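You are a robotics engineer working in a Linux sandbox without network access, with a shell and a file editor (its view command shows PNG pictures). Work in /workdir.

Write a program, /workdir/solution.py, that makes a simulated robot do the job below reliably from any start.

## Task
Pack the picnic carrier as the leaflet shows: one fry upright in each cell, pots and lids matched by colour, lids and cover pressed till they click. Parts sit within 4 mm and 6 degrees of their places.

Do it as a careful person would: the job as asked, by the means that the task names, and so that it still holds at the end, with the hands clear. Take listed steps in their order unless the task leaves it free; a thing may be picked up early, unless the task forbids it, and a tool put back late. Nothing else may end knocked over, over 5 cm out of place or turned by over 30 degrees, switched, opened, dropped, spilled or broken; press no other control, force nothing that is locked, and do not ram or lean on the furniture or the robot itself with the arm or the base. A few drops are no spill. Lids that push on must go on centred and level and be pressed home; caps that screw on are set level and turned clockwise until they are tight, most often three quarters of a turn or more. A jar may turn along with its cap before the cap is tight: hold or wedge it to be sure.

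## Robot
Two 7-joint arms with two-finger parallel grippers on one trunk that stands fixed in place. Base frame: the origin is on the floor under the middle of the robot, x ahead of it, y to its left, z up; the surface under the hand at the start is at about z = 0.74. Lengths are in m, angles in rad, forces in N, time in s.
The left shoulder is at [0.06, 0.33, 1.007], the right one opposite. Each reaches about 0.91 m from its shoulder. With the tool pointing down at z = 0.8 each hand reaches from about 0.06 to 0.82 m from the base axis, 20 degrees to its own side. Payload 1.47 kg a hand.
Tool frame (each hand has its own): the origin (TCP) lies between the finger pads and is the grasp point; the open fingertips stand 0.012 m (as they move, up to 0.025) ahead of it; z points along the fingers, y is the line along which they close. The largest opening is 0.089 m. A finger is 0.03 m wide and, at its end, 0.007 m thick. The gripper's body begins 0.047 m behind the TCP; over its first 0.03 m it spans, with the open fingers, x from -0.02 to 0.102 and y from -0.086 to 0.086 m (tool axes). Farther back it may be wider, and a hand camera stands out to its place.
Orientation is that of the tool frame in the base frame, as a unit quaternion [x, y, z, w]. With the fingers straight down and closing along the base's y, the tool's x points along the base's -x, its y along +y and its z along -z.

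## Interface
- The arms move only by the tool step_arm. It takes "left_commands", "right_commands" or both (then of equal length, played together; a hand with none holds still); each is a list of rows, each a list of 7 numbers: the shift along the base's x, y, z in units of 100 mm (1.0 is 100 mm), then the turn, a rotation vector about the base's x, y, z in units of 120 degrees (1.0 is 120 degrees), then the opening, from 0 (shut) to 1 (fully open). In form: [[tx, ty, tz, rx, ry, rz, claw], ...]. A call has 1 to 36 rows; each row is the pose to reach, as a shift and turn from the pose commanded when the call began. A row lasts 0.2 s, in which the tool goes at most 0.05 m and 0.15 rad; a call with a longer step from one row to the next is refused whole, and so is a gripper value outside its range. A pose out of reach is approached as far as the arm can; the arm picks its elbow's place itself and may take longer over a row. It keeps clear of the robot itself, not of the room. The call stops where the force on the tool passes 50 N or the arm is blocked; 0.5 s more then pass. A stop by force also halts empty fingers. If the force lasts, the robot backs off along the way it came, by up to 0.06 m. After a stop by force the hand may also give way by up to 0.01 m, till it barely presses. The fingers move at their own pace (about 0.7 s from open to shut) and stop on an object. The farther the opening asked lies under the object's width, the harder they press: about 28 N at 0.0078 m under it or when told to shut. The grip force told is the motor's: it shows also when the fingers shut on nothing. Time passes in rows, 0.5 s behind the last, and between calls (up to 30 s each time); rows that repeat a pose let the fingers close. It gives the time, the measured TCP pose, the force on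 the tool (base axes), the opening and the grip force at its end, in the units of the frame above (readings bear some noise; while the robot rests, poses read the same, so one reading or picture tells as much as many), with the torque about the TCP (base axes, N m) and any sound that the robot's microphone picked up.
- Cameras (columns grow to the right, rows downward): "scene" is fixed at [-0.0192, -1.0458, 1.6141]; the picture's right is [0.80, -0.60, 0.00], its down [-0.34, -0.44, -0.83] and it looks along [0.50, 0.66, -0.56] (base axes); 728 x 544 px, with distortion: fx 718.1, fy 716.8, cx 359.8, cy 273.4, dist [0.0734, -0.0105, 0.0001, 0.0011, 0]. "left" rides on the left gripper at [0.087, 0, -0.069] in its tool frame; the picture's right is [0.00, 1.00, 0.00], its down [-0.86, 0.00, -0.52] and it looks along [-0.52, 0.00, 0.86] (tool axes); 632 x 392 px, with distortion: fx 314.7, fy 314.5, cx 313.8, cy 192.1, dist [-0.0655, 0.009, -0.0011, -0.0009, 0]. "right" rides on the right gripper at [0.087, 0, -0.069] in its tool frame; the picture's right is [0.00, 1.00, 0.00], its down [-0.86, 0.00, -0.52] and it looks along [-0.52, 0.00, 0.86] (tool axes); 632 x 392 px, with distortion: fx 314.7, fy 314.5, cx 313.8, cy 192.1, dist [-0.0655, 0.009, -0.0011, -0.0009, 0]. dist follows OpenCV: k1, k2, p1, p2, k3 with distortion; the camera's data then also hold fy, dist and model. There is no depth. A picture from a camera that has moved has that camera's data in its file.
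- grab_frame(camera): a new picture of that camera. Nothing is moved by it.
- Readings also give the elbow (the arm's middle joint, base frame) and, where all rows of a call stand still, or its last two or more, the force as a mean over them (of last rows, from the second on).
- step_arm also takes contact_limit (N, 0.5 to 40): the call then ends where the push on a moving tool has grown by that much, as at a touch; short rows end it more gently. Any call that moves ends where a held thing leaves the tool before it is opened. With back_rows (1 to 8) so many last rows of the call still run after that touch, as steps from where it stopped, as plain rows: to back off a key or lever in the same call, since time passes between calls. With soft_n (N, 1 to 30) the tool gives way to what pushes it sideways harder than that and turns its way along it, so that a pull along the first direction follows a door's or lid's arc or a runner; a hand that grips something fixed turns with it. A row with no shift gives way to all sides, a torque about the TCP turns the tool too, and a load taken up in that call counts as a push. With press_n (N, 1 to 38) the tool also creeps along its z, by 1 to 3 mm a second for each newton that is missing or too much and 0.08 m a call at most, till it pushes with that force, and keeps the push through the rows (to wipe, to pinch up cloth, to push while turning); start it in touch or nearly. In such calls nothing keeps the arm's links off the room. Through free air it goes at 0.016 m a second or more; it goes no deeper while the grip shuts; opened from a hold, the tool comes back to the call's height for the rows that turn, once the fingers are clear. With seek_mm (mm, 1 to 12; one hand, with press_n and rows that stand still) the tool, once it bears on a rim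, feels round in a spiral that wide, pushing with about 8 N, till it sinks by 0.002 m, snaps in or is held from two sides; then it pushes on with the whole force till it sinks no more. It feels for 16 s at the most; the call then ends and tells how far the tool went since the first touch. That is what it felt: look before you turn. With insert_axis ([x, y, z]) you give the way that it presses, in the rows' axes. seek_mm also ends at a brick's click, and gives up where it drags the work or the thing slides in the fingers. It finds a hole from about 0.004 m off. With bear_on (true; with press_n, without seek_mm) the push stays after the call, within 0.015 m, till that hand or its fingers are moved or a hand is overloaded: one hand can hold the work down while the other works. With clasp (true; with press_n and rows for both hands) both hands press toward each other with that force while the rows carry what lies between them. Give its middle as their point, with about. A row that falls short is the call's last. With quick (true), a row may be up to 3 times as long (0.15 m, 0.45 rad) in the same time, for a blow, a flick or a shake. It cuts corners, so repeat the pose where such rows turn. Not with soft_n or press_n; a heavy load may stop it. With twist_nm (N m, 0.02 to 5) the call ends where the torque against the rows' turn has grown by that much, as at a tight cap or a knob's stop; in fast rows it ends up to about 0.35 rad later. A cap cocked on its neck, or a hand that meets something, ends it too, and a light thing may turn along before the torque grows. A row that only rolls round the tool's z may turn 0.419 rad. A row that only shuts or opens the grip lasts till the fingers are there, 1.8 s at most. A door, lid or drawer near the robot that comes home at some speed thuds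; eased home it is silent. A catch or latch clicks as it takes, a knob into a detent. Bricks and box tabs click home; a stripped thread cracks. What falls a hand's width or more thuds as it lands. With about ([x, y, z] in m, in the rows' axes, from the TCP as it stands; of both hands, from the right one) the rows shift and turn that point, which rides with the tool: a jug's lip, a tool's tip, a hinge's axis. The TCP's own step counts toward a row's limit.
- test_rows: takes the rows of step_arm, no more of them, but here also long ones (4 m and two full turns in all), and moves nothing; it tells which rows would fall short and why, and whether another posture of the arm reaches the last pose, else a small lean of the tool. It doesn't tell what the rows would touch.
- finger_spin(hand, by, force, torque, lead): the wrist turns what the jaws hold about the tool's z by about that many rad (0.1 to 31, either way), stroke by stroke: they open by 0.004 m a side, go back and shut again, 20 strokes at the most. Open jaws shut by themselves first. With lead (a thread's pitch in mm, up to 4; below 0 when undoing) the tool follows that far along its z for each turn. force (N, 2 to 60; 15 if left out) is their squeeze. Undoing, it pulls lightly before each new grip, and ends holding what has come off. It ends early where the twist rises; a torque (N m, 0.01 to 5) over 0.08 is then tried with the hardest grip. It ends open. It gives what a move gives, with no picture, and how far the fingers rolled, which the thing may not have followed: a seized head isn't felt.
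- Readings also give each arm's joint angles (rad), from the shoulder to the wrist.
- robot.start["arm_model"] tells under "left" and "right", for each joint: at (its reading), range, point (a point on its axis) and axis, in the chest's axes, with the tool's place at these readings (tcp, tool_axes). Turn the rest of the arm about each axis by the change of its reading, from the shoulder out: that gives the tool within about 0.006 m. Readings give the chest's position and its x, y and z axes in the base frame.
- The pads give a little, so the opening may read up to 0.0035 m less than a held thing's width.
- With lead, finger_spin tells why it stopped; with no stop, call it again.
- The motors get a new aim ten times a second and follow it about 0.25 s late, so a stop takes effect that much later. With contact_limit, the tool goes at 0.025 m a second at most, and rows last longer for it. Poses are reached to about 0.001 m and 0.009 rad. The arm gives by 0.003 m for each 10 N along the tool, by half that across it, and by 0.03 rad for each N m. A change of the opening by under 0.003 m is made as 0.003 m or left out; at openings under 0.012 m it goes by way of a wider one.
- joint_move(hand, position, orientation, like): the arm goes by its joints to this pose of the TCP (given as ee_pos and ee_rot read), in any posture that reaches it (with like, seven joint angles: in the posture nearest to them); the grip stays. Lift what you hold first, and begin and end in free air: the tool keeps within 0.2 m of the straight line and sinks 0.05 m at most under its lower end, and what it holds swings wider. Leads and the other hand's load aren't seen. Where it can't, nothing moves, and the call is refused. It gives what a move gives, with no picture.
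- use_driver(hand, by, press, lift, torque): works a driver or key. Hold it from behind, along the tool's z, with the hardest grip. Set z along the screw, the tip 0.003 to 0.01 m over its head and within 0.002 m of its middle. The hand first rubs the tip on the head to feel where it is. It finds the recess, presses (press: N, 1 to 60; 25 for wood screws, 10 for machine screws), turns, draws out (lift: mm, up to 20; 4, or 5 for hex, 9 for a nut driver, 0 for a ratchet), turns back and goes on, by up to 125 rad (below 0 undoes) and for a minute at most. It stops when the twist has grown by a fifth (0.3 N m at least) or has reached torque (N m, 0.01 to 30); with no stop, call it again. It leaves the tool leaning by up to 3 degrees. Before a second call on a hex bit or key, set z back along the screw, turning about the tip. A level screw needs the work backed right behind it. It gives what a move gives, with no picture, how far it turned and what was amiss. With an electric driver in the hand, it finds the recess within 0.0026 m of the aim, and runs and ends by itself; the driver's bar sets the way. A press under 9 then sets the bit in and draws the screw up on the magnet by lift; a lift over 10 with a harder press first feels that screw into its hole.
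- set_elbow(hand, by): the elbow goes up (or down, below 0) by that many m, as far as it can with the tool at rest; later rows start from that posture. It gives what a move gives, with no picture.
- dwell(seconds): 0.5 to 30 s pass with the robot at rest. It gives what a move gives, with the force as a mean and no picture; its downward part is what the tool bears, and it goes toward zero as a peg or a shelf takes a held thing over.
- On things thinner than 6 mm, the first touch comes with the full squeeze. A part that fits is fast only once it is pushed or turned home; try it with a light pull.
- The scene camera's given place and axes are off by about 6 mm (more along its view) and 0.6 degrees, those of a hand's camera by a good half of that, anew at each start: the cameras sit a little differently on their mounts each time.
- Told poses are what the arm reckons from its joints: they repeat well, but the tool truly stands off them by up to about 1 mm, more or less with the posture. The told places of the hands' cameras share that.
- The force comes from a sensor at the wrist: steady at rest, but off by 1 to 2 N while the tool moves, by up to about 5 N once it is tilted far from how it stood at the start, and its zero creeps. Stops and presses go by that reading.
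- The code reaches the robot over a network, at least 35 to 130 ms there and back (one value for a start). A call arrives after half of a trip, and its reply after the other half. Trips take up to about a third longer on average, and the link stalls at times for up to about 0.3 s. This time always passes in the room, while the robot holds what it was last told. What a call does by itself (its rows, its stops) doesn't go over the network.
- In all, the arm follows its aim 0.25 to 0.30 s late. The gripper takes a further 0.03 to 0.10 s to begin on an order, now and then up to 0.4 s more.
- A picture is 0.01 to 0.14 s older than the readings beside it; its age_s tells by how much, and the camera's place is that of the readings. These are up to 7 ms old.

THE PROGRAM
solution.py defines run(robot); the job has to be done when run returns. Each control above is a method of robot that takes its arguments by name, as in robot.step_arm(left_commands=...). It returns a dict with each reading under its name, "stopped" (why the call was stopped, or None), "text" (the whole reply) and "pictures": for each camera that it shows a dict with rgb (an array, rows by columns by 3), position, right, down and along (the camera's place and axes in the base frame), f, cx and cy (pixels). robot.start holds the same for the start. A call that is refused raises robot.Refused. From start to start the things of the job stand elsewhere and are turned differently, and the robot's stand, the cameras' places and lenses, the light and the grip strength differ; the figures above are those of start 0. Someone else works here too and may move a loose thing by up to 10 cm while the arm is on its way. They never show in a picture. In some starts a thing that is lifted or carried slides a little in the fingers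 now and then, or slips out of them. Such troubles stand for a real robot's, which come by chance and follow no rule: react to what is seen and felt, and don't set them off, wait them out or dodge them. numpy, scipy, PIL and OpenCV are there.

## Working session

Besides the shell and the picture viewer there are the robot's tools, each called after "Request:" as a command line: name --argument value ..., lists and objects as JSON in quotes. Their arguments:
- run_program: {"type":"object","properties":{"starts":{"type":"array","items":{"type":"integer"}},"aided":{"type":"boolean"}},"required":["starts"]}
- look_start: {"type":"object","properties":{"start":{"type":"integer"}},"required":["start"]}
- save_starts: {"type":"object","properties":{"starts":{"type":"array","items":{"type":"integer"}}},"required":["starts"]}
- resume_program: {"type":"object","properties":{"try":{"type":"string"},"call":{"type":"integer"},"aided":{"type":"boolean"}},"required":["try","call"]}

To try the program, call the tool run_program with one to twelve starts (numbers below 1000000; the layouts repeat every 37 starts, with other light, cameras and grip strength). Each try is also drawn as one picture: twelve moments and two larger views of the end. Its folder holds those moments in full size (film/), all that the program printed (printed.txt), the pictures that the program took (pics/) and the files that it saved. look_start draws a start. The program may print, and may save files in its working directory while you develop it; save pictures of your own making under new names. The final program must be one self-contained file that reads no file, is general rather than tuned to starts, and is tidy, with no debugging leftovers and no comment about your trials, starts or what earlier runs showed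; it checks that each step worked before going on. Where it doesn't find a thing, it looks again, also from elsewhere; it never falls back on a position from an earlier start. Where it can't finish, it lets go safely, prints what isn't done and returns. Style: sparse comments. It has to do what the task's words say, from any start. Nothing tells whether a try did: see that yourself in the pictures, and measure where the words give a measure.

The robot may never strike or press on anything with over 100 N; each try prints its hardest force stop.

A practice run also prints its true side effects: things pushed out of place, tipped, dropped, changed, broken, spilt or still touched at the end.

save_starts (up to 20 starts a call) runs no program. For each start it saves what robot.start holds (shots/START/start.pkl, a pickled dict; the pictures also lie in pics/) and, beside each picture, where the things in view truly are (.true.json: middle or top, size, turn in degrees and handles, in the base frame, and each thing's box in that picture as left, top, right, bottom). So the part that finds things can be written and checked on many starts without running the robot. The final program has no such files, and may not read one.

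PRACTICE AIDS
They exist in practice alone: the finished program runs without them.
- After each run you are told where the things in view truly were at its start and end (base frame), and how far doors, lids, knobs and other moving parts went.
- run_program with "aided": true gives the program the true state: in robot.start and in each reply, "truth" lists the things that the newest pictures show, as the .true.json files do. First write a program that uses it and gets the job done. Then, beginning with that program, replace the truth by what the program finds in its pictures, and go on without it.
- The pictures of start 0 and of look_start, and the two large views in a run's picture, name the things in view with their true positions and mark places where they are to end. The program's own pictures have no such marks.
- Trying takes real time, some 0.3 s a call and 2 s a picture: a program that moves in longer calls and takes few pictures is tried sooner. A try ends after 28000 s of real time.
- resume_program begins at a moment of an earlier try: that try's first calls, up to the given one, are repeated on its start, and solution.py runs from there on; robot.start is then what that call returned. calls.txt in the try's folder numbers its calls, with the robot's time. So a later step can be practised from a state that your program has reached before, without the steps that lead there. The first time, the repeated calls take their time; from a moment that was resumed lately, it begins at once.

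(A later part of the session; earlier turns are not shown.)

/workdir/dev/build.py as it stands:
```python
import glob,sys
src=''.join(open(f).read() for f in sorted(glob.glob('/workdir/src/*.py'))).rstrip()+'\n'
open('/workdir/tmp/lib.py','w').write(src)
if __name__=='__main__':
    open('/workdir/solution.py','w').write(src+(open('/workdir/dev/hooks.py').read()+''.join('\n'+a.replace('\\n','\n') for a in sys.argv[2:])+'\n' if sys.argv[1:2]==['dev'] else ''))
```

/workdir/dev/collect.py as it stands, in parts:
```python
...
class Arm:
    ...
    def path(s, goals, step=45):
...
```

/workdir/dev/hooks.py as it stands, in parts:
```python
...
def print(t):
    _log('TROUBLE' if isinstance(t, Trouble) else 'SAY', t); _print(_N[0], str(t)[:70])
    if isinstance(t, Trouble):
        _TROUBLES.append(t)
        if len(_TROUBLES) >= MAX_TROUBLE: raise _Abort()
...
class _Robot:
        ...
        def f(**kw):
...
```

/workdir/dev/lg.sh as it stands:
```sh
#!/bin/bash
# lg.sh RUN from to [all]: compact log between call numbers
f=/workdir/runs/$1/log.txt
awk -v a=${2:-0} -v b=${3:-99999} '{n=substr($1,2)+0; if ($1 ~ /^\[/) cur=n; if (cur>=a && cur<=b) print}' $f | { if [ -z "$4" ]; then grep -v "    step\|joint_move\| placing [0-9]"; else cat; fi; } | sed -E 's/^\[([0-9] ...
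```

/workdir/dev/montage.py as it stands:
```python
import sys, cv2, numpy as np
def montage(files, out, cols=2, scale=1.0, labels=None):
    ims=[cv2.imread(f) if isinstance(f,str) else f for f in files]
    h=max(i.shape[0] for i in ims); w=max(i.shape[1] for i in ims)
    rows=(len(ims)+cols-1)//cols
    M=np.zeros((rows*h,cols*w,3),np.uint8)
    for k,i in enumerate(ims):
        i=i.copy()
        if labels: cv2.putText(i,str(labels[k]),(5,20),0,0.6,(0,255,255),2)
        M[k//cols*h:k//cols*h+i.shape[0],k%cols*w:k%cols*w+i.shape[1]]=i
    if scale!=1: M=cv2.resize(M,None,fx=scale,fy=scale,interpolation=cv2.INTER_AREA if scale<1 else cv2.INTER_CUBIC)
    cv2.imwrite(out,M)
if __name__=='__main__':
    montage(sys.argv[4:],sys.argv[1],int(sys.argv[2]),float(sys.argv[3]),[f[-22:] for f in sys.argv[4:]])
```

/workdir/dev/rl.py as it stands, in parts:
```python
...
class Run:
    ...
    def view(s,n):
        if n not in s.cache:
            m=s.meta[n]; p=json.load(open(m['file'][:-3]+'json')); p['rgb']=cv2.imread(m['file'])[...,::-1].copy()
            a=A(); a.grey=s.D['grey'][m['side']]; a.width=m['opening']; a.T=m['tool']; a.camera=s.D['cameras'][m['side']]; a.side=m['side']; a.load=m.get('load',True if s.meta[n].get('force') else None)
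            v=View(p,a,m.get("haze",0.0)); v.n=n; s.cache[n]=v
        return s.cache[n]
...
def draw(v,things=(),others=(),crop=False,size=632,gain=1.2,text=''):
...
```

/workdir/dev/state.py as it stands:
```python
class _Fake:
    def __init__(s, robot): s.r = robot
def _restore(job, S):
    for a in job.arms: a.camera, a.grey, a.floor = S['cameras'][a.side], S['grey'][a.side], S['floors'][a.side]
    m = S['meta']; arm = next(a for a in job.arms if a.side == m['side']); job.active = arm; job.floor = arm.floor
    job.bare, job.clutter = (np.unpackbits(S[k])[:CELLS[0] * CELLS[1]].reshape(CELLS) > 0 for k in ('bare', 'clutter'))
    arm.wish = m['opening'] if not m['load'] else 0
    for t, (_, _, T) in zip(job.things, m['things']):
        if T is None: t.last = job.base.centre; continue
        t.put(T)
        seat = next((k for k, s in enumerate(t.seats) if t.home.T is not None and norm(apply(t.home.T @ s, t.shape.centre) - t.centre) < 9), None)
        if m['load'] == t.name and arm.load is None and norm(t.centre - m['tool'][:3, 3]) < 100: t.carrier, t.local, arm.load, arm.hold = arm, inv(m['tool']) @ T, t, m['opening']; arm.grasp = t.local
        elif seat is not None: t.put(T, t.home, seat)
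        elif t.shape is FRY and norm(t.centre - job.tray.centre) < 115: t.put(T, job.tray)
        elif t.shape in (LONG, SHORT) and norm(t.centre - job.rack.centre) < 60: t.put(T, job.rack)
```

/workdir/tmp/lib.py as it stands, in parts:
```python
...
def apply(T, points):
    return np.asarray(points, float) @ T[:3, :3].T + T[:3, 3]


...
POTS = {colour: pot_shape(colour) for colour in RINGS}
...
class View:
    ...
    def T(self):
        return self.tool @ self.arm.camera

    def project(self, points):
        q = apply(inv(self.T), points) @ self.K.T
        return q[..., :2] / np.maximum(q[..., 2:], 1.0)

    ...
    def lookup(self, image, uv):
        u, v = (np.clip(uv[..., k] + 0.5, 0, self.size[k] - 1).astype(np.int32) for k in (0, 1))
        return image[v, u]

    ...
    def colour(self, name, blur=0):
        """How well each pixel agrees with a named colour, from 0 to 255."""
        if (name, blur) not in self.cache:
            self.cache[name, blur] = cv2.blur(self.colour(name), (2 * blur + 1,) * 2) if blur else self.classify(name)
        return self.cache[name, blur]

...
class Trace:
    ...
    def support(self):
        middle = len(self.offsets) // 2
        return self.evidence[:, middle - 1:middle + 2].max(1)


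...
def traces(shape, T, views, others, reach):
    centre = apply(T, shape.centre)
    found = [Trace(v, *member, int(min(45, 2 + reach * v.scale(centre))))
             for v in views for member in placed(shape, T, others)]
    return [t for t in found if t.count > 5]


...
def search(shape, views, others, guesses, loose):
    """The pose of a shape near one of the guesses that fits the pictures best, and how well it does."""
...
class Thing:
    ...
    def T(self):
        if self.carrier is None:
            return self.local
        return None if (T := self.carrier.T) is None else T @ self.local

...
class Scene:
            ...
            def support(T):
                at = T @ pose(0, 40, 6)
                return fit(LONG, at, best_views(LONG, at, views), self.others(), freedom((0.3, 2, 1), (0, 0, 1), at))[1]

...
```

Request:
run_program --starts '[148,149,151,152,153,155,160,166,169,176,181,184]'

```text
start 148: the program ran to its end; ended at 1062 s after 571 calls; force stops 0; side effects: none; picture: runs/030_start148/film.png
truly, at the start (base frame, m): carrier base middle [0.651, 0.017, 0.754], turned 90.0 degrees; mayonnaise pot middle [0.499, -0.277, 0.761], turned -90.0 degrees; horseradish pot middle [0.567, -0.292, 0.761], turned -140.0 degrees; mustard pot middle [0.537, -0.12, 0.761], turned -112.0 degrees; ice pack middle [0.475, 0.304, 0.771], turned 134.0 degrees; parmesan shaker middle [0.659, -0.137, 0.773], turned 143.0 degrees; fry holder middle [0.492, 0.139, 0.765], turned 144.0 degrees; long divider middle [0.728, 0.172, 0.771], turned -104.0 degrees; short divider middle [0.69, 0.182, 0.771], turned -104.0 degrees; short divider middle [0.651, 0.191, 0.771], turned -104.0 degrees; zucchini fry middle [0.6, 0.409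, 0.762], turned -72.0 degrees; zucchini fry middle [0.611, 0.369, 0.762], turned -79.0 degrees; zucchini fry middle [0.623, 0.32, 0.762], turned -73.0 degrees; zucchini fry middle [0.704, 0.44, 0.762], turned -77.0 degrees; zucchini fry middle [0.716, 0.391, 0.762], turned -71.0 degrees; zucchini fry middle [0.727, 0.349, 0.762], turned -75.0 degrees
truly, at the end (base frame, m): carrier base middle [0.61, 0.023, 0.754], turned 89.0 degrees; mayonnaise pot middle [0.573, -0.032, 0.767], turned -77.0 degrees; horseradish pot middle [0.573, 0.023, 0.767], turned -111.0 degrees; mustard pot middle [0.574, 0.078, 0.767], turned -119.0 degrees; ice pack middle [0.615, 0.076, 0.777], turned 90.0 degrees; parmesan shaker middle [0.651, 0.075, 0.779], turned -128.0 degrees; fry holder middle [0.638, -0.007, 0.771], turned 89.0 degrees; long divider middle [0.638, -0.006, 0.775], turned -91.0 degrees; short divider middle [0.638, 0.01, 0.775], turned -1.0 degrees; short divider middle [0.638, -0.023, 0.775], turned 179.0 degrees; zucchini fry middle [0.656, -0.008, 0.788], turned -91.0 degrees; zucchini fry middle [0.654, 0.026, 0.788], turned -1.0 degrees; zucchini fry middle [0.653, -0.041, 0.788], turned 179.0 degrees; zucchini fry middle [0.622, -0.007, 0.788], turned 89.0 degrees; zucchini fry middle [0.62, 0.027, 0.788], turned 0.0 degrees; zucchini fry middle [0.621, -0.042, 0.788], turned -1.0 degrees
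117 the grip on the yellow pot missed
132 the yellow pot left the fingers
571 the carrier is packed

start 149: the program ran to its end; ended at 1106 s after 587 calls; force stops 0; side effects: none; picture: runs/030_start149/film.png
truly, at the start (base frame, m): carrier base middle [0.533, -0.048, 0.754], turned -98.0 degrees; mayonnaise pot middle [0.424, -0.294, 0.761], turned -79.0 degrees; horseradish pot middle [0.43, -0.433, 0.761], turned -113.0 degrees; mustard pot middle [0.567, -0.208, 0.761], turned -85.0 degrees; ice pack middle [0.362, 0.225, 0.771], turned -64.0 degrees; parmesan shaker middle [0.38, -0.14, 0.773], turned 112.0 degrees; fry holder middle [0.37, 0.042, 0.765], turned -118.0 degrees; long divider middle [0.555, 0.118, 0.771], turned -89.0 degrees; short divider middle [0.515, 0.117, 0.771], turned -89.0 degrees; short divider middle [0.475, 0.117, 0.771], turned -89.0 degrees; zucchini fry middle [0.562, 0.343, 0.762], turned -77.0 degrees; zucchini fry middle [0.569, 0.302, 0.762], turned -84.0 degrees; zucchini fry middle [0.577, 0.253, 0.762], turned -78.0 degrees; zucchini fry middle [0.667, 0.364, 0.762], turned -82.0 degrees; zucchini fry middle [0.676, 0.315, 0.762], turned -76.0 degrees; zucchini fry middle [0.683, 0.272, 0.762], turned -80.0 degrees
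truly, at the end (base frame, m): carrier base middle [0.539, -0.045, 0.754], turned -98.0 degrees; mayonnaise pot middle [0.584, 0.004, 0.767], turned -57.0 degrees; mustard pot middle [0.568, -0.106, 0.767], turned -79.0 degrees; ice pack middle [0.529, -0.098, 0.777], turned -98.0 degrees; parmesan shaker middle [0.491, -0.094, 0.779], turned 118.0 degrees; fry holder middle [0.517, -0.011, 0.771], turned -98.0 degrees; long divider middle [0.517, -0.011, 0.775], turned -98.0 degrees; short divider middle [0.515, -0.027, 0.775], turned 172.0 degrees; short divider middle [0.519, 0.005, 0.775], turned 172.0 degrees; zucchini fry middle [0.533, -0.016, 0.788], turned -99.0 degrees; zucchini fry middle [0.5, -0.013, 0.788], turned -99.0 degrees; zucchini fry middle [0.506, 0.021, 0.788], turned 172.0 degrees; zucchini fry middle [0.496, -0.044, 0.788], turned 172.0 degrees; zucchini fry middle [0.528, -0.047, 0.788], turned 172.0 degrees; zucchini fry middle [0.538, 0.015, 0.788], turned -8.0 degrees; white pot lid middle [0.584, 0.004, 0.786], turned 55.0 degrees
587 the carrier is packed

start 151: the program ran to its end; ended at 1106 s after 585 calls; force stops 0; side effects: none; picture: runs/030_start151/film.png
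truly, at the start (base frame, m): carrier base middle [0.616, -0.156, 0.754], turned 92.0 degrees; mayonnaise pot middle [0.654, -0.322, 0.761], turned -116.0 degrees; horseradish pot middle [0.567, -0.413, 0.761], turned -156.0 degrees; mustard pot middle [0.537, -0.33, 0.761], turned 54.0 degrees; ice pack middle [0.435, 0.256, 0.771], turned -94.0 degrees; parmesan shaker middle [0.567, -0.512, 0.773], turned 30.0 degrees; fry holder middle [0.463, 0.064, 0.765], turned -135.0 degrees; long divider middle [0.642, 0.079, 0.771], turned -87.0 degrees; short divider middle [0.602, 0.077, 0.771], turned -87.0 degrees; short divider middle [0.562, 0.075, 0.771], turned -87.0 degrees; zucchini fry middle [0.596, 0.281, 0.762], turned -68.0 degrees; zucchini fry middle [0.609, 0.242, 0.762], turned -75.0 degrees; zucchini fry middle [0.626, 0.194, 0.762], turned -69.0 degrees; zucchini fry middle [0.697, 0.319, 0.762], turned -73.0 degrees; zucchini fry middle [0.713, 0.272, 0.762], turned -67.0 degrees; zucchini fry middle [0.727, 0.231, 0.762], turned -71.0 degrees
truly, at the end (base frame, m): carrier base middle [0.502, -0.106, 0.754], turned 92.0 degrees; mayonnaise pot middle [0.467, -0.163, 0.767], turned -114.0 degrees; ice pack middle [0.505, -0.053, 0.777], turned -88.0 degrees; parmesan shaker middle [0.541, -0.051, 0.779], turned 77.0 degrees; fry holder middle [0.531, -0.134, 0.771], turned -88.0 degrees; long divider middle [0.532, -0.134, 0.775], turned -88.0 degrees; short divider middle [0.532, -0.151, 0.775], turned -178.0 degrees; short divider middle [0.531, -0.118, 0.775], turned -178.0 degrees; zucchini fry middle [0.547, -0.133, 0.788], turned -88.0 degrees; zucchini fry middle [0.549, -0.166, 0.788], turned -178.0 degrees; zucchini fry middle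 [0.513, -0.104, 0.788], turned 2.0 degrees; zucchini fry middle [0.546, -0.1, 0.788], turned 2.0 degrees; zucchini fry middle [0.516, -0.168, 0.788], turned 92.0 degrees; zucchini fry middle [0.515, -0.134, 0.788], turned 4.0 degrees; white pot lid middle [0.467, -0.163, 0.786], turned -36.0 degrees; purple pot lid middle [0.465, -0.108, 0.786], turned -47.0 degrees
178 the grip on the yellow lid missed
505 the grip on the fry missed
585 the carrier is packed

start 152: the program ran to its end; ended at 1159 s after 587 calls; force stops 0; side effects: none; picture: runs/030_start152/film.png
truly, at the start (base frame, m): carrier base middle [0.681, -0.044, 0.754], turned 79.0 degrees; mayonnaise pot middle [0.583, -0.273, 0.761], turned -97.0 degrees; horseradish pot middle [0.601, -0.442, 0.761], turned -28.0 degrees; mustard pot middle [0.612, -0.195, 0.761], turned 16.0 degrees; ice pack middle [0.573, 0.212, 0.771], turned 71.0 degrees; parmesan shaker middle [0.647, -0.306, 0.773], turned -77.0 degrees; fry holder middle [0.513, -0.09, 0.765], turned 105.0 degrees; long divider middle [0.746, 0.122, 0.771], turned -95.0 degrees; short divider middle [0.706, 0.126, 0.771], turned -95.0 degrees; short divider middle [0.666, 0.129, 0.771], turned -95.0 degrees; zucchini fry middle [0.757, 0.33, 0.762], turned -91.0 degrees; zucchini fry middle [0.754, 0.289, 0.762], turned -98.0 degrees; zucchini fry middle [0.751, 0.239, 0.762], turned -92.0 degrees; zucchini fry middle [0.865, 0.326, 0.762], turned -96.0 degrees; zucchini fry middle [0.862, 0.276, 0.762], turned -90.0 degrees; zucchini fry middle [0.858, 0.233, 0.762], turned -94.0 degrees
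truly, at the end (base frame, m): carrier base middle [0.57, -0.039, 0.754], turned 80.0 degrees; mayonnaise pot middle [0.525, -0.087, 0.767], turned -76.0 degrees; horseradish pot middle [0.534, -0.033, 0.767], turned -8.0 degrees; mustard pot middle [0.543, 0.021, 0.767], turned 37.0 degrees; ice pack middle [0.583, 0.013, 0.777], turned 80.0 degrees; parmesan shaker middle [0.62, 0.007, 0.779], turned -117.0 degrees; fry holder middle [0.593, -0.074, 0.771], turned 80.0 degrees; long divider middle [0.593, -0.074, 0.775], turned -100.0 degrees; short divider middle [0.596, -0.058, 0.775], turned -10.0 degrees; short divider middle [0.591, -0.09, 0.775], turned 170.0 degrees; zucchini fry middle [0.573, -0.104, 0.788], turned 81.0 degrees; zucchini fry middle [0.615, -0.046, 0.788], turned -9.0 degrees; zucchini fry middle [0.61, -0.079, 0.788], turned -9.0 degrees; zucchini fry middle [0.603, -0.11, 0.788], turned -10.0 degrees; zucchini fry middle [0.577, -0.071, 0.788], turned -101.0 degrees; zucchini fry middle [0.581, -0.039, 0.788], turned -8.0 degrees
467 the fry left the fingers
587 the carrier is packed

start 153: the program ran to its end; ended at 1017 s after 536 calls; force stops 0; side effects: none; picture: runs/030_start153/film.png
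truly, at the start (base frame, m): carrier base middle [0.523, 0.013, 0.754], turned 19.0 degrees; mayonnaise pot middle [0.646, -0.154, 0.761], turned -72.0 degrees; horseradish pot middle [0.557, -0.277, 0.761], turned -35.0 degrees; mustard pot middle [0.58, -0.172, 0.761], turned -94.0 degrees; ice pack middle [0.459, 0.31, 0.771], turned 1.0 degrees; parmesan shaker middle [0.671, 0.012, 0.773], turned -22.0 degrees; fry holder middle [0.455, 0.178, 0.765], turned -94.0 degrees; long divider middle [0.648, 0.201, 0.771], turned -92.0 degrees; short divider middle [0.608, 0.203, 0.771], turned -92.0 degrees; short divider middle [0.568, 0.204, 0.771], turned -92.0 degrees; zucchini fry middle [0.643, 0.41, 0.762], turned -94.0 degrees; zucchini fry middle [0.638, 0.369, 0.762], turned -101.0 degrees; zucchini fry middle [0.631, 0.319, 0.762], turned -95.0 degrees; zucchini fry middle [0.751, 0.399, 0.762], turned -99.0 degrees; zucchini fry middle [0.744, 0.35, 0.762], turned -93.0 degrees; zucchini fry middle [0.739, 0.307, 0.762], turned -97.0 degrees
truly, at the end (base frame, m): carrier base middle [0.531, 0.02, 0.754], turned 19.0 degrees; mustard pot middle [0.571, 0.072, 0.767], turned -75.0 degrees; ice pack middle [0.583, 0.034, 0.777], turned 18.0 degrees; parmesan shaker middle [0.595, -0.001, 0.779], turned -18.0 degrees; fry holder middle [0.512, -0.017, 0.771], turned -162.0 degrees; long divider middle [0.513, -0.017, 0.775], turned 18.0 degrees; short divider middle [0.497, -0.022, 0.775], turned 109.0 degrees; short divider middle [0.529, -0.012, 0.775], turned -72.0 degrees; zucchini fry middle [0.487, -0.042, 0.788], turned 109.0 degrees; zucchini fry middle [0.507, -0.001, 0.788], turned -161.0 degrees; zucchini fry middle [0.517, -0.033, 0.788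], turned -163.0 degrees; zucchini fry middle [0.547, -0.022, 0.788], turned -72.0 degrees; zucchini fry middle [0.477, -0.01, 0.788], turned 109.0 degrees; zucchini fry middle [0.54, 0.008, 0.788], turned -72.0 degrees; white pot lid middle [0.467, 0.037, 0.786], turned -125.0 degrees; purple pot lid middle [0.519, 0.055, 0.786], turned -165.0 degrees
536 the carrier is packed

start 155: the program ran to its end; ended at 1199 s after 605 calls; force stops 0; side effects: none; picture: runs/030_start155/film.png
truly, at the start (base frame, m): carrier base middle [0.698, -0.093, 0.754], turned -85.0 degrees; mayonnaise pot middle [0.761, -0.34, 0.761], turned -102.0 degrees; horseradish pot middle [0.645, -0.376, 0.761], turned -102.0 degrees; mustard pot middle [0.665, -0.239, 0.761], turned -139.0 degrees; ice pack middle [0.627, 0.048, 0.771], turned -2.0 degrees; parmesan shaker middle [0.573, -0.174, 0.773], turned -28.0 degrees; fry holder middle [0.545, -0.052, 0.765], turned -102.0 degrees; long divider middle [0.825, 0.096, 0.771], turned -100.0 degrees; short divider middle [0.786, 0.103, 0.771], turned -100.0 degrees; short divider middle [0.746, 0.11, 0.771], turned -100.0 degrees; zucchini fry middle [0.605, 0.298, 0.762], turned -82.0 degrees; zucchini fry middle [0.609, 0.257, 0.762], turned -89.0 degrees; zucchini fry middle [0.613, 0.207, 0.762], turned -83.0 degrees; zucchini fry middle [0.712, 0.311, 0.762], turned -87.0 degrees; zucchini fry middle [0.717, 0.261, 0.762], turned -81.0 degrees; zucchini fry middle [0.72, 0.218, 0.762], turned -85.0 degrees
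truly, at the end (base frame, m): carrier base middle [0.654, -0.045, 0.754], turned -86.0 degrees; mayonnaise pot middle [0.688, 0.013, 0.767], turned -54.0 degrees; horseradish pot middle [0.691, -0.042, 0.767], turned -38.0 degrees; mustard pot middle [0.695, -0.097, 0.767], turned -136.0 degrees; ice pack middle [0.655, -0.099, 0.777], turned -86.0 degrees; parmesan shaker middle [0.618, -0.101, 0.779], turned -39.0 degrees; fry holder middle [0.625, -0.016, 0.771], turned 94.0 degrees; long divider middle [0.625, -0.016, 0.775], turned -86.0 degrees; short divider middle [0.625, 0.0, 0.775], turned 4.0 degrees; short divider middle [0.626, -0.033, 0.775], turned 4.0 degrees; zucchini fry middle [0.611, -0.018, 0.788], turned -177.0 degrees; zucchini fry middle [0.642, -0.015, 0.788], turned -176.0 degrees; zucchini fry middle [0.612, -0.05, 0.788], turned 94.0 degrees; zucchini fry middle [0.641, 0.018, 0.788], turned 4.0 degrees; zucchini fry middle [0.607, 0.017, 0.788], turned 4.0 degrees; zucchini fry middle [0.644, -0.047, 0.788], turned -176.0 degrees
342 the short divider is not where it was
605 the carrier is packed

start 160: the program ran to its end; ended at 1214 s after 630 calls; force stops 0; side effects: none; picture: runs/030_start160/film.png
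truly, at the start (base frame, m): carrier base middle [0.688, -0.094, 0.754], turned 167.0 degrees; mayonnaise pot middle [0.594, -0.365, 0.761], turned 52.0 degrees; horseradish pot middle [0.606, -0.447, 0.761], turned -79.0 degrees; mustard pot middle [0.638, -0.231, 0.761], turned -41.0 degrees; ice pack middle [0.581, 0.161, 0.771], turned 61.0 degrees; parmesan shaker middle [0.781, -0.231, 0.773], turned -122.0 degrees; fry holder middle [0.506, 0.003, 0.765], turned 130.0 degrees; long divider middle [0.748, 0.06, 0.771], turned -104.0 degrees; short divider middle [0.709, 0.07, 0.771], turned -104.0 degrees; short divider middle [0.67, 0.08, 0.771], turned -104.0 degrees; zucchini fry middle [0.704, 0.276, 0.762], turned -79.0 degrees; zucchini fry middle [0.71, 0.235, 0.762], turned -86.0 degrees; zucchini fry middle [0.717, 0.185, 0.762], turned -80.0 degrees; zucchini fry middle [0.81, 0.294, 0.762], turned -84.0 degrees; zucchini fry middle [0.817, 0.245, 0.762], turned -78.0 degrees; zucchini fry middle [0.823, 0.202, 0.762], turned -82.0 degrees
truly, at the end (base frame, m): carrier base middle [0.583, -0.047, 0.754], turned 167.0 degrees; mayonnaise pot middle [0.629, -0.095, 0.767], turned 69.0 degrees; horseradish pot middle [0.575, -0.083, 0.767], turned -107.0 degrees; mustard pot middle [0.521, -0.07, 0.767], turned -39.0 degrees; ice pack middle [0.533, -0.031, 0.777], turned 166.0 degrees; parmesan shaker middle [0.542, 0.005, 0.779], turned -106.0 degrees; fry holder middle [0.618, -0.027, 0.771], turned -13.0 degrees; long divider middle [0.618, -0.027, 0.775], turned 167.0 degrees; short divider middle [0.634, -0.031, 0.775], turned -103.0 degrees; short divider middle [0.602, -0.024, 0.775], turned -103.0 degrees; zucchini fry middle [0.622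, -0.009, 0.788], turned -14.0 degrees; zucchini fry middle [0.615, -0.043, 0.788], turned -103.0 degrees; zucchini fry middle [0.59, -0.003, 0.788], turned 77.0 degrees; zucchini fry middle [0.655, -0.017, 0.788], turned -14.0 degrees; zucchini fry middle [0.647, -0.049, 0.788], turned -13.0 degrees; zucchini fry middle [0.582, -0.032, 0.788], turned 165.0 degrees
630 the carrier is packed

start 166: the program ran to its end; ended at 1089 s after 591 calls; force stops 0; side effects: none; picture: runs/030_start166/film.png
truly, at the start (base frame, m): carrier base middle [0.733, -0.097, 0.754], turned 161.0 degrees; mayonnaise pot middle [0.728, -0.336, 0.761], turned 10.0 degrees; horseradish pot middle [0.579, -0.514, 0.761], turned -106.0 degrees; mustard pot middle [0.665, -0.248, 0.761], turned -74.0 degrees; ice pack middle [0.528, 0.075, 0.771], turned 123.0 degrees; parmesan shaker middle [0.546, -0.149, 0.773], turned -78.0 degrees; fry holder middle [0.534, -0.048, 0.765], turned -101.0 degrees; long divider middle [0.775, 0.12, 0.771], turned -71.0 degrees; short divider middle [0.737, 0.106, 0.771], turned -71.0 degrees; short divider middle [0.699, 0.093, 0.771], turned -71.0 degrees; zucchini fry middle [0.618, 0.324, 0.762], turned -88.0 degrees; zucchini fry middle [0.618, 0.282, 0.762], turned -95.0 degrees; zucchini fry middle [0.617, 0.232, 0.762], turned -89.0 degrees; zucchini fry middle [0.726, 0.326, 0.762], turned -93.0 degrees; zucchini fry middle [0.725, 0.276, 0.762], turned -87.0 degrees; zucchini fry middle [0.725, 0.232, 0.762], turned -91.0 degrees
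truly, at the end (base frame, m): carrier base middle [0.595, -0.034, 0.754], turned 162.0 degrees; mayonnaise pot middle [0.636, -0.086, 0.767], turned -24.0 degrees; horseradish pot middle [0.583, -0.069, 0.767], turned -64.0 degrees; mustard pot middle [0.531, -0.051, 0.767], turned -48.0 degrees; ice pack middle [0.545, -0.014, 0.777], turned 162.0 degrees; parmesan shaker middle [0.558, 0.022, 0.779], turned -68.0 degrees; fry holder middle [0.633, -0.018, 0.771], turned -19.0 degrees; long divider middle [0.633, -0.018, 0.775], turned -18.0 degrees; short divider middle [0.617, -0.013, 0.775], turned -108.0 degrees; short divider middle [0.648, -0.023, 0.775], turned -109.0 degrees; zucchini fry middle [0.607, 0.008, 0.788], turned -18.0 degrees; zucchini fry middle [0.637, -0.003, 0.788], turned 71.0 degrees; zucchini fry middle [0.628, -0.033, 0.788], turned 162.0 degrees; zucchini fry middle [0.659, -0.045, 0.788], turned -19.0 degrees; zucchini fry middle [0.596, -0.022, 0.788], turned -17.0 degrees; zucchini fry middle [0.669, -0.013, 0.788], turned -18.0 degrees
591 the carrier is packed

start 169: the program ran to its end; ended at 1162 s after 587 calls; force stops 0; side effects: none; picture: runs/030_start169/film.png
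truly, at the start (base frame, m): carrier base middle [0.654, -0.039, 0.754], turned 93.0 degrees; mayonnaise pot middle [0.567, -0.188, 0.761], turned 28.0 degrees; horseradish pot middle [0.539, -0.276, 0.761], turned -30.0 degrees; mustard pot middle [0.525, 0.031, 0.761], turned -14.0 degrees; ice pack middle [0.497, 0.289, 0.771], turned 167.0 degrees; parmesan shaker middle [0.634, 0.091, 0.773], turned -90.0 degrees; fry holder middle [0.476, 0.199, 0.765], turned -7.0 degrees; long divider middle [0.663, 0.22, 0.771], turned -73.0 degrees; short divider middle [0.625, 0.208, 0.771], turned -73.0 degrees; short divider middle [0.586, 0.196, 0.771], turned -73.0 degrees; zucchini fry middle [0.632, 0.468, 0.762], turned -83.0 degrees; zucchini fry middle [0.635, 0.427, 0.762], turned -90.0 degrees; zucchini fry middle [0.638, 0.377, 0.762], turned -84.0 degrees; zucchini fry middle [0.74, 0.479, 0.762], turned -88.0 degrees; zucchini fry middle [0.743, 0.429, 0.762], turned -82.0 degrees; zucchini fry middle [0.746, 0.386, 0.762], turned -86.0 degrees
truly, at the end (base frame, m): carrier base middle [0.654, -0.039, 0.754], turned 93.0 degrees; mayonnaise pot middle [0.62, -0.097, 0.767], turned 31.0 degrees; horseradish pot middle [0.539, -0.276, 0.761], turned -30.0 degrees; mustard pot middle [0.525, 0.031, 0.761], turned -14.0 degrees; ice pack middle [0.497, 0.289, 0.771], turned 167.0 degrees; parmesan shaker middle [0.634, 0.091, 0.773], turned -90.0 degrees; fry holder middle [0.476, 0.199, 0.765], turned -7.0 degrees; long divider middle [0.663, 0.22, 0.771], turned -73.0 degrees; short divider middle [0.625, 0.208, 0.771], turned -73.0 degrees; short divider middle [0.586, 0.196, 0.771], turned -73.0 degrees; zucchini fry middle [0.632, 0.468, 0.762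], turned -83.0 degrees; zucchini fry middle [0.635, 0.427, 0.762], turned -90.0 degrees; zucchini fry middle [0.638, 0.377, 0.762], turned -84.0 degrees; zucchini fry middle [0.74, 0.479, 0.762], turned -88.0 degrees; zucchini fry middle [0.743, 0.429, 0.762], turned -82.0 degrees; zucchini fry middle [0.746, 0.386, 0.762], turned -86.0 degrees
153 the purple pot is not to be seen
192 the purple pot is not to be seen
232 the purple pot is not to be seen
271 the purple pot is not to be seen
311 the purple pot is not to be seen
350 the purple pot is not to be seen
390 the purple pot is not to be seen
429 the purple pot is not to be seen
469 the purple pot is not to be seen
508 the purple pot is not to be seen
548 the purple pot is not to be seen
587 the purple pot is not to be seen

start 176: the program ran to its end; ended at 1012 s after 553 calls; force stops 0; side effects: none; picture: runs/030_start176/film.png
truly, at the start (base frame, m): carrier base middle [0.669, -0.141, 0.754], turned 4.0 degrees; mayonnaise pot middle [0.608, -0.327, 0.761], turned -84.0 degrees; horseradish pot middle [0.646, -0.494, 0.761], turned -161.0 degrees; mustard pot middle [0.686, -0.302, 0.761], turned -148.0 degrees; ice pack middle [0.525, 0.242, 0.771], turned -99.0 degrees; parmesan shaker middle [0.619, -0.393, 0.773], turned 17.0 degrees; fry holder middle [0.567, 0.074, 0.765], turned -105.0 degrees; long divider middle [0.753, 0.038, 0.771], turned -82.0 degrees; short divider middle [0.714, 0.032, 0.771], turned -82.0 degrees; short divider middle [0.674, 0.026, 0.771], turned -82.0 degrees; zucchini fry middle [0.644, 0.29, 0.762], turned -68.0 degrees; zucchini fry middle [0.657, 0.251, 0.762], turned -75.0 degrees; zucchini fry middle [0.673, 0.204, 0.762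], turned -69.0 degrees; zucchini fry middle [0.745, 0.328, 0.762], turned -73.0 degrees; zucchini fry middle [0.761, 0.281, 0.762], turned -67.0 degrees; zucchini fry middle [0.775, 0.24, 0.762], turned -71.0 degrees
truly, at the end (base frame, m): carrier base middle [0.539, -0.138, 0.754], turned 3.0 degrees; mayonnaise pot middle [0.483, -0.104, 0.767], turned -67.0 degrees; horseradish pot middle [0.538, -0.102, 0.767], turned -159.0 degrees; mustard pot middle [0.593, -0.099, 0.767], turned -132.0 degrees; ice pack middle [0.594, -0.14, 0.777], turned 3.0 degrees; parmesan shaker middle [0.596, -0.177, 0.779], turned 30.0 degrees; fry holder middle [0.511, -0.168, 0.771], turned -177.0 degrees; long divider middle [0.511, -0.169, 0.775], turned 3.0 degrees; short divider middle [0.528, -0.168, 0.775], turned -87.0 degrees; short divider middle [0.494, -0.169, 0.775], turned -87.0 degrees; zucchini fry middle [0.512, -0.185, 0.788], turned -88.0 degrees; zucchini fry middle [0.511, -0.152, 0.788], turned 2.0 degrees; zucchini fry middle [0.544, -0.183, 0.788], turned -88.0 degrees; zucchini fry middle [0.477, -0.152, 0.788], turned 4.0 degrees; zucchini fry middle [0.478, -0.186, 0.788], turned 4.0 degrees; zucchini fry middle [0.543, -0.15, 0.788], turned 3.0 degrees
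248 the holder left the fingers
553 the carrier is packed

start 181: the program ran to its end; ended at 1456 s after 761 calls; force stops 0; side effects: none; picture: runs/030_start181/film.png
truly, at the start (base frame, m): carrier base middle [0.685, 0.095, 0.754], turned 53.0 degrees; mayonnaise pot middle [0.643, -0.157, 0.761], turned -105.0 degrees; horseradish pot middle [0.66, -0.328, 0.761], turned -109.0 degrees; mustard pot middle [0.637, -0.063, 0.761], turned -88.0 degrees; ice pack middle [0.565, 0.451, 0.771], turned -27.0 degrees; parmesan shaker middle [0.597, -0.224, 0.773], turned 172.0 degrees; fry holder middle [0.591, 0.294, 0.765], turned 151.0 degrees; long divider middle [0.772, 0.275, 0.771], turned -91.0 degrees; short divider middle [0.732, 0.275, 0.771], turned -91.0 degrees; short divider middle [0.692, 0.276, 0.771], turned -91.0 degrees; zucchini fry middle [0.688, 0.521, 0.762], turned -81.0 degrees; zucchini fry middle [0.692, 0.48, 0.762], turned -88.0 degrees; zucchini fry middle [0.697, 0.43, 0.762], turned -82.0 degrees; zucchini fry middle [0.796, 0.535, 0.762], turned -86.0 degrees; zucchini fry middle [0.8, 0.486, 0.762], turned -80.0 degrees; zucchini fry middle [0.805, 0.442, 0.762], turned -84.0 degrees
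truly, at the end (base frame, m): carrier base middle [0.69, 0.093, 0.754], turned 53.0 degrees; mayonnaise pot middle [0.628, 0.071, 0.767], turned -97.0 degrees; horseradish pot middle [0.661, 0.115, 0.767], turned -134.0 degrees; mustard pot middle [0.694, 0.159, 0.767], turned -20.0 degrees; ice pack middle [0.726, 0.133, 0.777], turned -127.0 degrees; parmesan shaker middle [0.756, 0.111, 0.779], turned -165.0 degrees; fry holder middle [0.695, 0.051, 0.771], turned 53.0 degrees; long divider middle [0.695, 0.052, 0.775], turned -127.0 degrees; short divider middle [0.686, 0.038, 0.775], turned -37.0 degrees; short divider middle [0.705, 0.064, 0.775], turned -37.0 degrees; zucchini fry middle [0.709, 0.041, 0.788], turned 144.0 degrees; zucchini fry middle [0.682, 0.062, 0.788], turned -39.0 degrees; zucchini fry middle [0.661, 0.034, 0.788], turned 52.0 degrees; zucchini fry middle [0.702, 0.087, 0.788], turned 53.0 degrees; zucchini fry middle [0.689, 0.015, 0.788], turned 144.0 degrees; zucchini fry middle [0.728, 0.067, 0.788], turned 144.0 degrees
372 the fry left the fingers
460 the grip on the fry missed
471 the grip on the fry missed
482 the grip on the fry missed
499 the grip on the fry missed
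514 the grip on the fry missed
524 the grip on the fry missed
529 no grip on the fry
761 the carrier is packed

start 184: the program ran to its end; ended at 1061 s after 576 calls; force stops 0; side effects: none; picture: runs/030_start184/film.png
truly, at the start (base frame, m): carrier base middle [0.654, 0.01, 0.754], turned -82.0 degrees; mayonnaise pot middle [0.653, -0.233, 0.761], turned -66.0 degrees; horseradish pot middle [0.657, -0.367, 0.761], turned -172.0 degrees; mustard pot middle [0.701, -0.144, 0.761], turned 19.0 degrees; ice pack middle [0.553, 0.321, 0.771], turned -88.0 degrees; parmesan shaker middle [0.609, -0.166, 0.773], turned -28.0 degrees; fry holder middle [0.622, 0.208, 0.765], turned 146.0 degrees; long divider middle [0.813, 0.176, 0.771], turned -101.0 degrees; short divider middle [0.774, 0.184, 0.771], turned -101.0 degrees; short divider middle [0.734, 0.191, 0.771], turned -101.0 degrees; zucchini fry middle [0.677, 0.437, 0.762], turned -96.0 degrees; zucchini fry middle [0.67, 0.396, 0.762], turned -103.0 degrees; zucchini fry middle [0.662, 0.347, 0.762], turned -97.0 degrees; zucchini fry middle [0.784, 0.423, 0.762], turned -101.0 degrees; zucchini fry middle [0.776, 0.374, 0.762], turned -95.0 degrees; zucchini fry middle [0.769, 0.331, 0.762], turned -99.0 degrees
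truly, at the end (base frame, m): carrier base middle [0.66, 0.014, 0.754], turned -82.0 degrees; mustard pot middle [0.705, -0.036, 0.767], turned 28.0 degrees; ice pack middle [0.664, -0.041, 0.777], turned -82.0 degrees; parmesan shaker middle [0.628, -0.044, 0.779], turned -20.0 degrees; fry holder middle [0.63, 0.039, 0.771], turned 98.0 degrees; long divider middle [0.63, 0.038, 0.775], turned -82.0 degrees; short divider middle [0.633, 0.022, 0.775], turned -173.0 degrees; short divider middle [0.628, 0.055, 0.775], turned -172.0 degrees; zucchini fry middle [0.612, 0.037, 0.788], turned 99.0 degrees; zucchini fry middle [0.641, 0.073, 0.788], turned 8.0 degrees; zucchini fry middle [0.645, 0.04, 0.788], turned 8.0 degrees; zucchini fry middle [0.618, 0.004, 0.788], turned -172.0 degrees; zucchini fry middle [0.609, 0.067, 0.788], turned 9.0 degrees; zucchini fry middle [0.649, 0.007, 0.788], turned 7.0 degrees; white pot lid middle [0.69, 0.073, 0.786], turned -110.0 degrees; purple pot lid middle [0.696, 0.018, 0.786], turned 134.0 degrees
139 the grip on the white lid missed
301 the short divider is not where it was
576 the carrier is packed
```

```bash
cd /workdir; ls runs/030_start169; dev/lg.sh 030_start169 0 155 | grep -v "refit\|descend" | cut -c1-150 | head -70
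```

```text
calls.txt
chart.png
dev.pkl
film
film.png
log.txt
pics
printed.txt
solution.py
32 search BASE 8 4 q 0.80 (651.6 -38.3 740.5 yaw 93.5 tilt 0.0)
32 search LEAFLET 8 12 q 0.67 (792.0 70.5 745.2 yaw 2.3 tilt 30.0)
66 search LEAFLET 8 12 q 0.74 (794.2 74.3 744.6 yaw 2.2 tilt 30.0)
66 search COVER 8 4 q 0.49 (760.3 -263.9 740.0 yaw 88.7 tilt 0.0)
66 search TRAY 8 4 q 0.75 (688.8 428.3 740.0 yaw 4.1 tilt 0.0)
66 search HOLDER 8 4 q 0.84 (475.4 199.3 740.0 yaw 172.7 tilt 0.0)
66 search RACK 8 4 q 0.63 (625.0 208.6 740.0 yaw 107.3 tilt 0.0)
66 search ICE 8 4 q 0.81 (497.4 289.5 740.0 yaw 167.4 tilt 0.0)
66 search SHAKER 8 4 q 0.82 (633.6 91.6 740.0 yaw -0.1 tilt 0.0)
66 search whitepot 8 12 q 0.74 (567.0 -187.9 739.9 yaw 0.3 tilt 0.0)
66 search purplepot 8 4 q 0.43 (538.8 -275.9 740.1 yaw 0.2 tilt 0.0)
66 search yellowpot 8 4 q 0.91 (525.5 31.0 740.0 yaw -0.0 tilt 0.0)
66 search whitelid 8 12 q 0.80 (452.8 -276.5 739.9 yaw -0.1 tilt 0.0)
66 search purplelid 8 2 q 0.86 (432.5 -72.3 740.0 yaw 0.2 tilt 0.0)
66 search yellowlid 8 3 q 0.91 (463.9 -152.0 740.0 yaw 0.1 tilt 0.0)
66 search FRY 8 4 q 0.86 (708.3 382.1 762.2 yaw 4.6 tilt 90.0)
66 search FRY 8 4 q 0.90 (701.2 476.1 762.2 yaw 2.0 tilt 90.0)
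66 search FRY 8 4 q 0.87 (597.4 425.7 762.3 yaw 0.0 tilt 90.0)
66 search FRY 8 4 q 0.85 (705.8 422.6 762.2 yaw 8.1 tilt 90.0)
66 search FRY 8 4 q 0.83 (595.0 462.3 762.2 yaw 7.1 tilt 90.0)
66 search FRY 8 4 q 0.82 (600.7 372.4 762.1 yaw 6.3 tilt 90.0)
95 search purplepot 16 3 q 0.37 (539.1 -275.5 740.1 yaw -0.2 tilt 0.0)
95 SURVEY floors [739.6 740.6] base (653.7 -39.7 740.6 yaw 93.4 tilt 0.0) missing ['purple pot']
95 PACK white pot (567.0 -187.9 739.9 yaw 0.3 tilt 0.0)
95 plan right cost 3.0 w 44 pick[0.0 lean -0 bear 15 slack 197 open 58] place[0.0 lean 0 bear 11 slack 117 open 52 seat 0 drop 0]
99 plan right cost 2.2 w 44 pick[0.0 lean 0 bear 15 slack 197 open 58] place[0.0 lean 0 bear 11 slack 117 open 52 seat 0 drop 0]
103 took w 43.5 q [0.5 0.4 -0.2 2 0.1 0.7 -0.3]
107 grip whitepot q 0.69 d [0 0.2 -0.1] 
107 grip whitepot q 0.48 d [-8.9 0 15.1] r [0 6 -0] 
109 insert True
113 inspect white pot 1.00 local (-55.2 36.6 6.0 yaw 120.0 tilt 0.0) 
113 PACKED white pot True
113 PACK purple pot None
113 RECOVER purple pot
123 search purplepot 3 8 q 0.17 (460.0 -86.1 762.0 yaw -174.2 tilt 90.0)
123 search purplepot 3 6 q 0.06 (661.9 -40.5 760.4 yaw -150.7 tilt 67.5)
123 search purplepot 3 8 q 0.31 (598.6 -50.9 777.0 yaw 114.2 tilt 77.6)
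123 search purplepot 3 8 q 0.21 (622.5 -53.9 783.8 yaw -156.9 tilt 63.1)
123 search purplepot 3 8 q 0.15 (598.7 -4.1 828.1 yaw 5.0 tilt 147.6)
123 search purplepot 3 8 q 0.04 (512.7 -58.7 858.8 yaw -0.4 tilt 163.9)
153 search purplepot 8 8 q 0.34 (540.5 -252.5 762.1 yaw -1.7 tilt 90.0)
153 search purplepot 8 2 q 0.07 (658.8 -68.5 767.9 yaw -175.5 tilt 89.1)
153 search purplepot 8 8 q 0.40 (626.9 -62.6 777.9 yaw -166.6 tilt 83.0)
153 search purplepot 8 8 q 0.35 (651.3 -41.3 796.6 yaw -85.1 tilt 70.8)
153 search purplepot 8 8 q 0.30 (635.9 -43.7 834.4 yaw -1.8 tilt 165.4)
153 search purplepot 8 8 q 0.24 (598.3 -48.7 856.5 yaw 1.7 tilt 168.1)
153 TROUBLE the purple pot is not to be seen
153 RECOVER purple pot
```

```bash
cd /workdir && cat > tmp/v4.py <<'E'
import sys; sys.path[:0]=['/workdir/dev']
from rl import *
R=Run('030_start169')
F=[f for f in R.fits if f['shape']=='purplepot'][0]
ims=[]; m=[]
for n in F['views']:
    v=R.view(n); ims.append(draw(v,[(POTS['purple'],F['U'])],crop=True,size=300,gain=1.5))
    c=v.project(apply(F['U'],POTS['purple'].corners)); x0,y0=c.min(0).astype(int)-8; x1,y1=c.max(0).astype(int)+8
    m.append(cv2.cvtColor(cv2.resize(v.colour('purple')[y0:y1,x0:x1],(300,300)),cv2.COLOR_GRAY2BGR))
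    s,h,l=v.cache['tone'].astype(float)
    uv=v.project(apply(F['U'],POTS['purple'].paint['purple']))
    print(n,v.arm.grey,np.c_[v.lookup(s,uv),v.lookup(h,uv),v.lookup(l,uv),v.lookup(v.rgb,uv)].round(2)[::3].T.tolist())
    print([t.support().mean() for t in traces(POTS['purple'],F['U'],[v],[],0)])
cv2.imwrite('tmp/o.png',np.vstack([np.hstack(ims+[cv2.resize(draw(R.view(F['views'][0])),(484,300))]),np.hstack(m+[cv2.resize(draw(R.view(F['views'][1])),(484,300))])]))
E
python tmp/v4.py
```

```text
30 [151. 149. 132.] [[0.33, 0.31, 0.29, 0.33, 0.33, 0.55, 0.34, 0.55, 0.34], [330.0, 331.5, 340.75, 328.0, 335.5, 317.0, 58.72, 317.75, 58.97], [-0.16, -0.11, -0.18, -0.07, -0.41, -0.64, 0.12, -0.85, 0.15], [153.0, 158.0, 148.0, 168.0, 109.0, 88.0, 213.0, 71.0, 221.0], [110.0, 116.0, 107.0, 123.0, 76.0, 55.0, 174.0, 44.0, 183.0], [120.0, 125.0, 109.0, 135.0, 80.0, 75.0, 114.0, 59.0, 120.0]]
[np.float64(0.47603101630719397)]
21 [151. 149. 132.] [[0.36, 0.34, 0.38, 0.31, 0.28, 0.28, 0.43, 0.3, 0.37], [326.5, 321.0, 322.5, 325.0, 331.25, 56.12, 319.0, 59.62, 315.75], [-0.24, -0.22, -0.21, -0.28, -0.03, -0.04, -0.39, 0.14, -0.61], [138.0, 142.0, 143.0, 132.0, 172.0, 170.0, 112.0, 214.0, 86.0], [99.0, 106.0, 102.0, 98.0, 130.0, 142.0, 75.0, 180.0, 64.0], [112.0, 121.0, 120.0, 109.0, 135.0, 96.0, 94.0, 122.0, 74.0]]
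[np.float64(0.6242609141968024)]
24 [151. 149. 132.] [[0.43, 0.45, 0.46, 0.42, 0.49, 0.31, 0.57, 0.27, 0.47], [319.25, 320.75, 318.0, 321.25, 318.25, 57.41, 314.75, 52.41, 317.0], [-0.22, -0.52, -0.25, -0.45, -0.28, 0.01, -0.66, 0.08, -0.66], [144.0, 99.0, 138.0, 108.0, 129.0, 191.0, 85.0, 201.0, 85.0], [102.0, 66.0, 96.0, 73.0, 85.0, 157.0, 53.0, 167.0, 57.0], [125.0, 82.0, 119.0, 89.0, 110.0, 106.0, 74.0, 117.0, 72.0]]
[np.float64(0.6503606197512654)]
```

View /workdir/tmp/o.png

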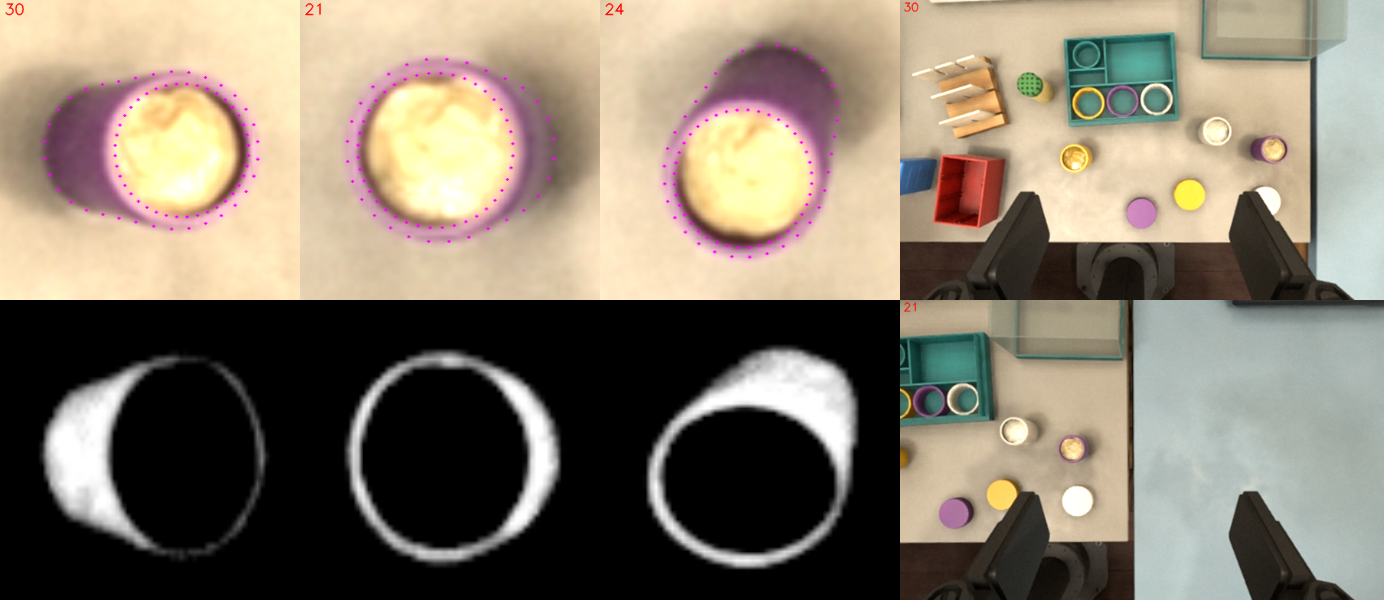

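```bash
cd /workdir && cat tmp/sv.py; cat > tmp/v5.py <<'E'
import glob,re,collections,numpy as np
Q=collections.defaultdict(list)
for f in sorted(glob.glob('runs/0[23]*/log.txt')):
    if not re.search(r'/0(21|22|23|30)_',f): continue
    for l in open(f):
        if 'SURVEY' in l: break
        m=re.search(r'search (\w+) 8 \d+ q (\S+)',l)
        if m: Q[m[1]].append(float(m[2]))
for k,v in Q.items(): print(k,len(v),np.sort(v)[:6],'med',np.median(v))
E
python tmp/v5.py; ls shots | wc -l; du -sh runs; df -h /workdir | tail -1
```

```text
import sys; sys.path.insert(0,'/workdir/dev')
from rl import *
import time
for r in sorted(g for p in sys.argv[1].split(',') for g in glob.glob('/workdir/runs/%s*'%p)):
    R=Run(r); ns=sorted(R.meta); V=[R.view(n) for n in ns[:8]]; j=R.job(ns[18]); old={id(t):t.T for t in j.things}; oldf=[f.centre for f in j.fries if f.T is not None]
    for t in j.things[::-1]:
        if t is not j.base: t.put(None)
    j.bare=j.clutter=np.zeros(CELLS,bool); j.floor=np.mean([a.floor for a in j.arms])
    t0=time.time(); miss=j.find_all(V)
    out=[]
    for t in j.things:
        if t.T is None or old[id(t)] is None: continue
        d=min(norm(t.centre-o) for o in oldf) if t.shape is FRY else min(apart(t.shape,t.T,old[id(s)]) for s in j.shorts) if t.shape is SHORT else apart(t.shape,t.T,old[id(t)])
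        if d>3: out.append('%s %.1f'%(t.name,d))
    print(r[-12:],'missing',[t.name for t in miss],out,'%.0fs'%(time.time()-t0),flush=True)
BASE 37 [0.61 0.62 0.63 0.64 0.65 0.66] med 0.75
LEAFLET 74 [0.58 0.58 0.59 0.59 0.59 0.59] med 0.72
COVER 37 [0.42 0.46 0.47 0.47 0.47 0.48] med 0.56
TRAY 37 [0.61 0.65 0.67 0.67 0.67 0.67] med 0.71
HOLDER 37 [0.76 0.77 0.78 0.78 0.78 0.79] med 0.84
RACK 37 [0.57 0.59 0.59 0.6  0.6  0.61] med 0.66
ICE 37 [0.6  0.69 0.72 0.74 0.75 0.77] med 0.83
SHAKER 37 [0.71 0.73 0.76 0.78 0.79 0.8 ] med 0.84
whitepot 37 [0.63 0.66 0.67 0.69 0.7  0.7 ] med 0.75
purplepot 37 [0.43 0.59 0.62 0.65 0.7  0.7 ] med 0.75
yellowpot 37 [0.81 0.82 0.82 0.85 0.85 0.86] med 0.9
whitelid 37 [0.61 0.76 0.8  0.8  0.81 0.82] med 0.86
purplelid 37 [0.75 0.75 0.78 0.8  0.81 0.81] med 0.85
yellowlid 37 [0.63 0.81 0.82 0.83 0.84 0.86] med 0.91
FRY 222 [0.6  0.65 0.65 0.65 0.65 0.66] med 0.825
37
3.1G	runs
/dev/vda        252G  4.7G   77G   6% /
```

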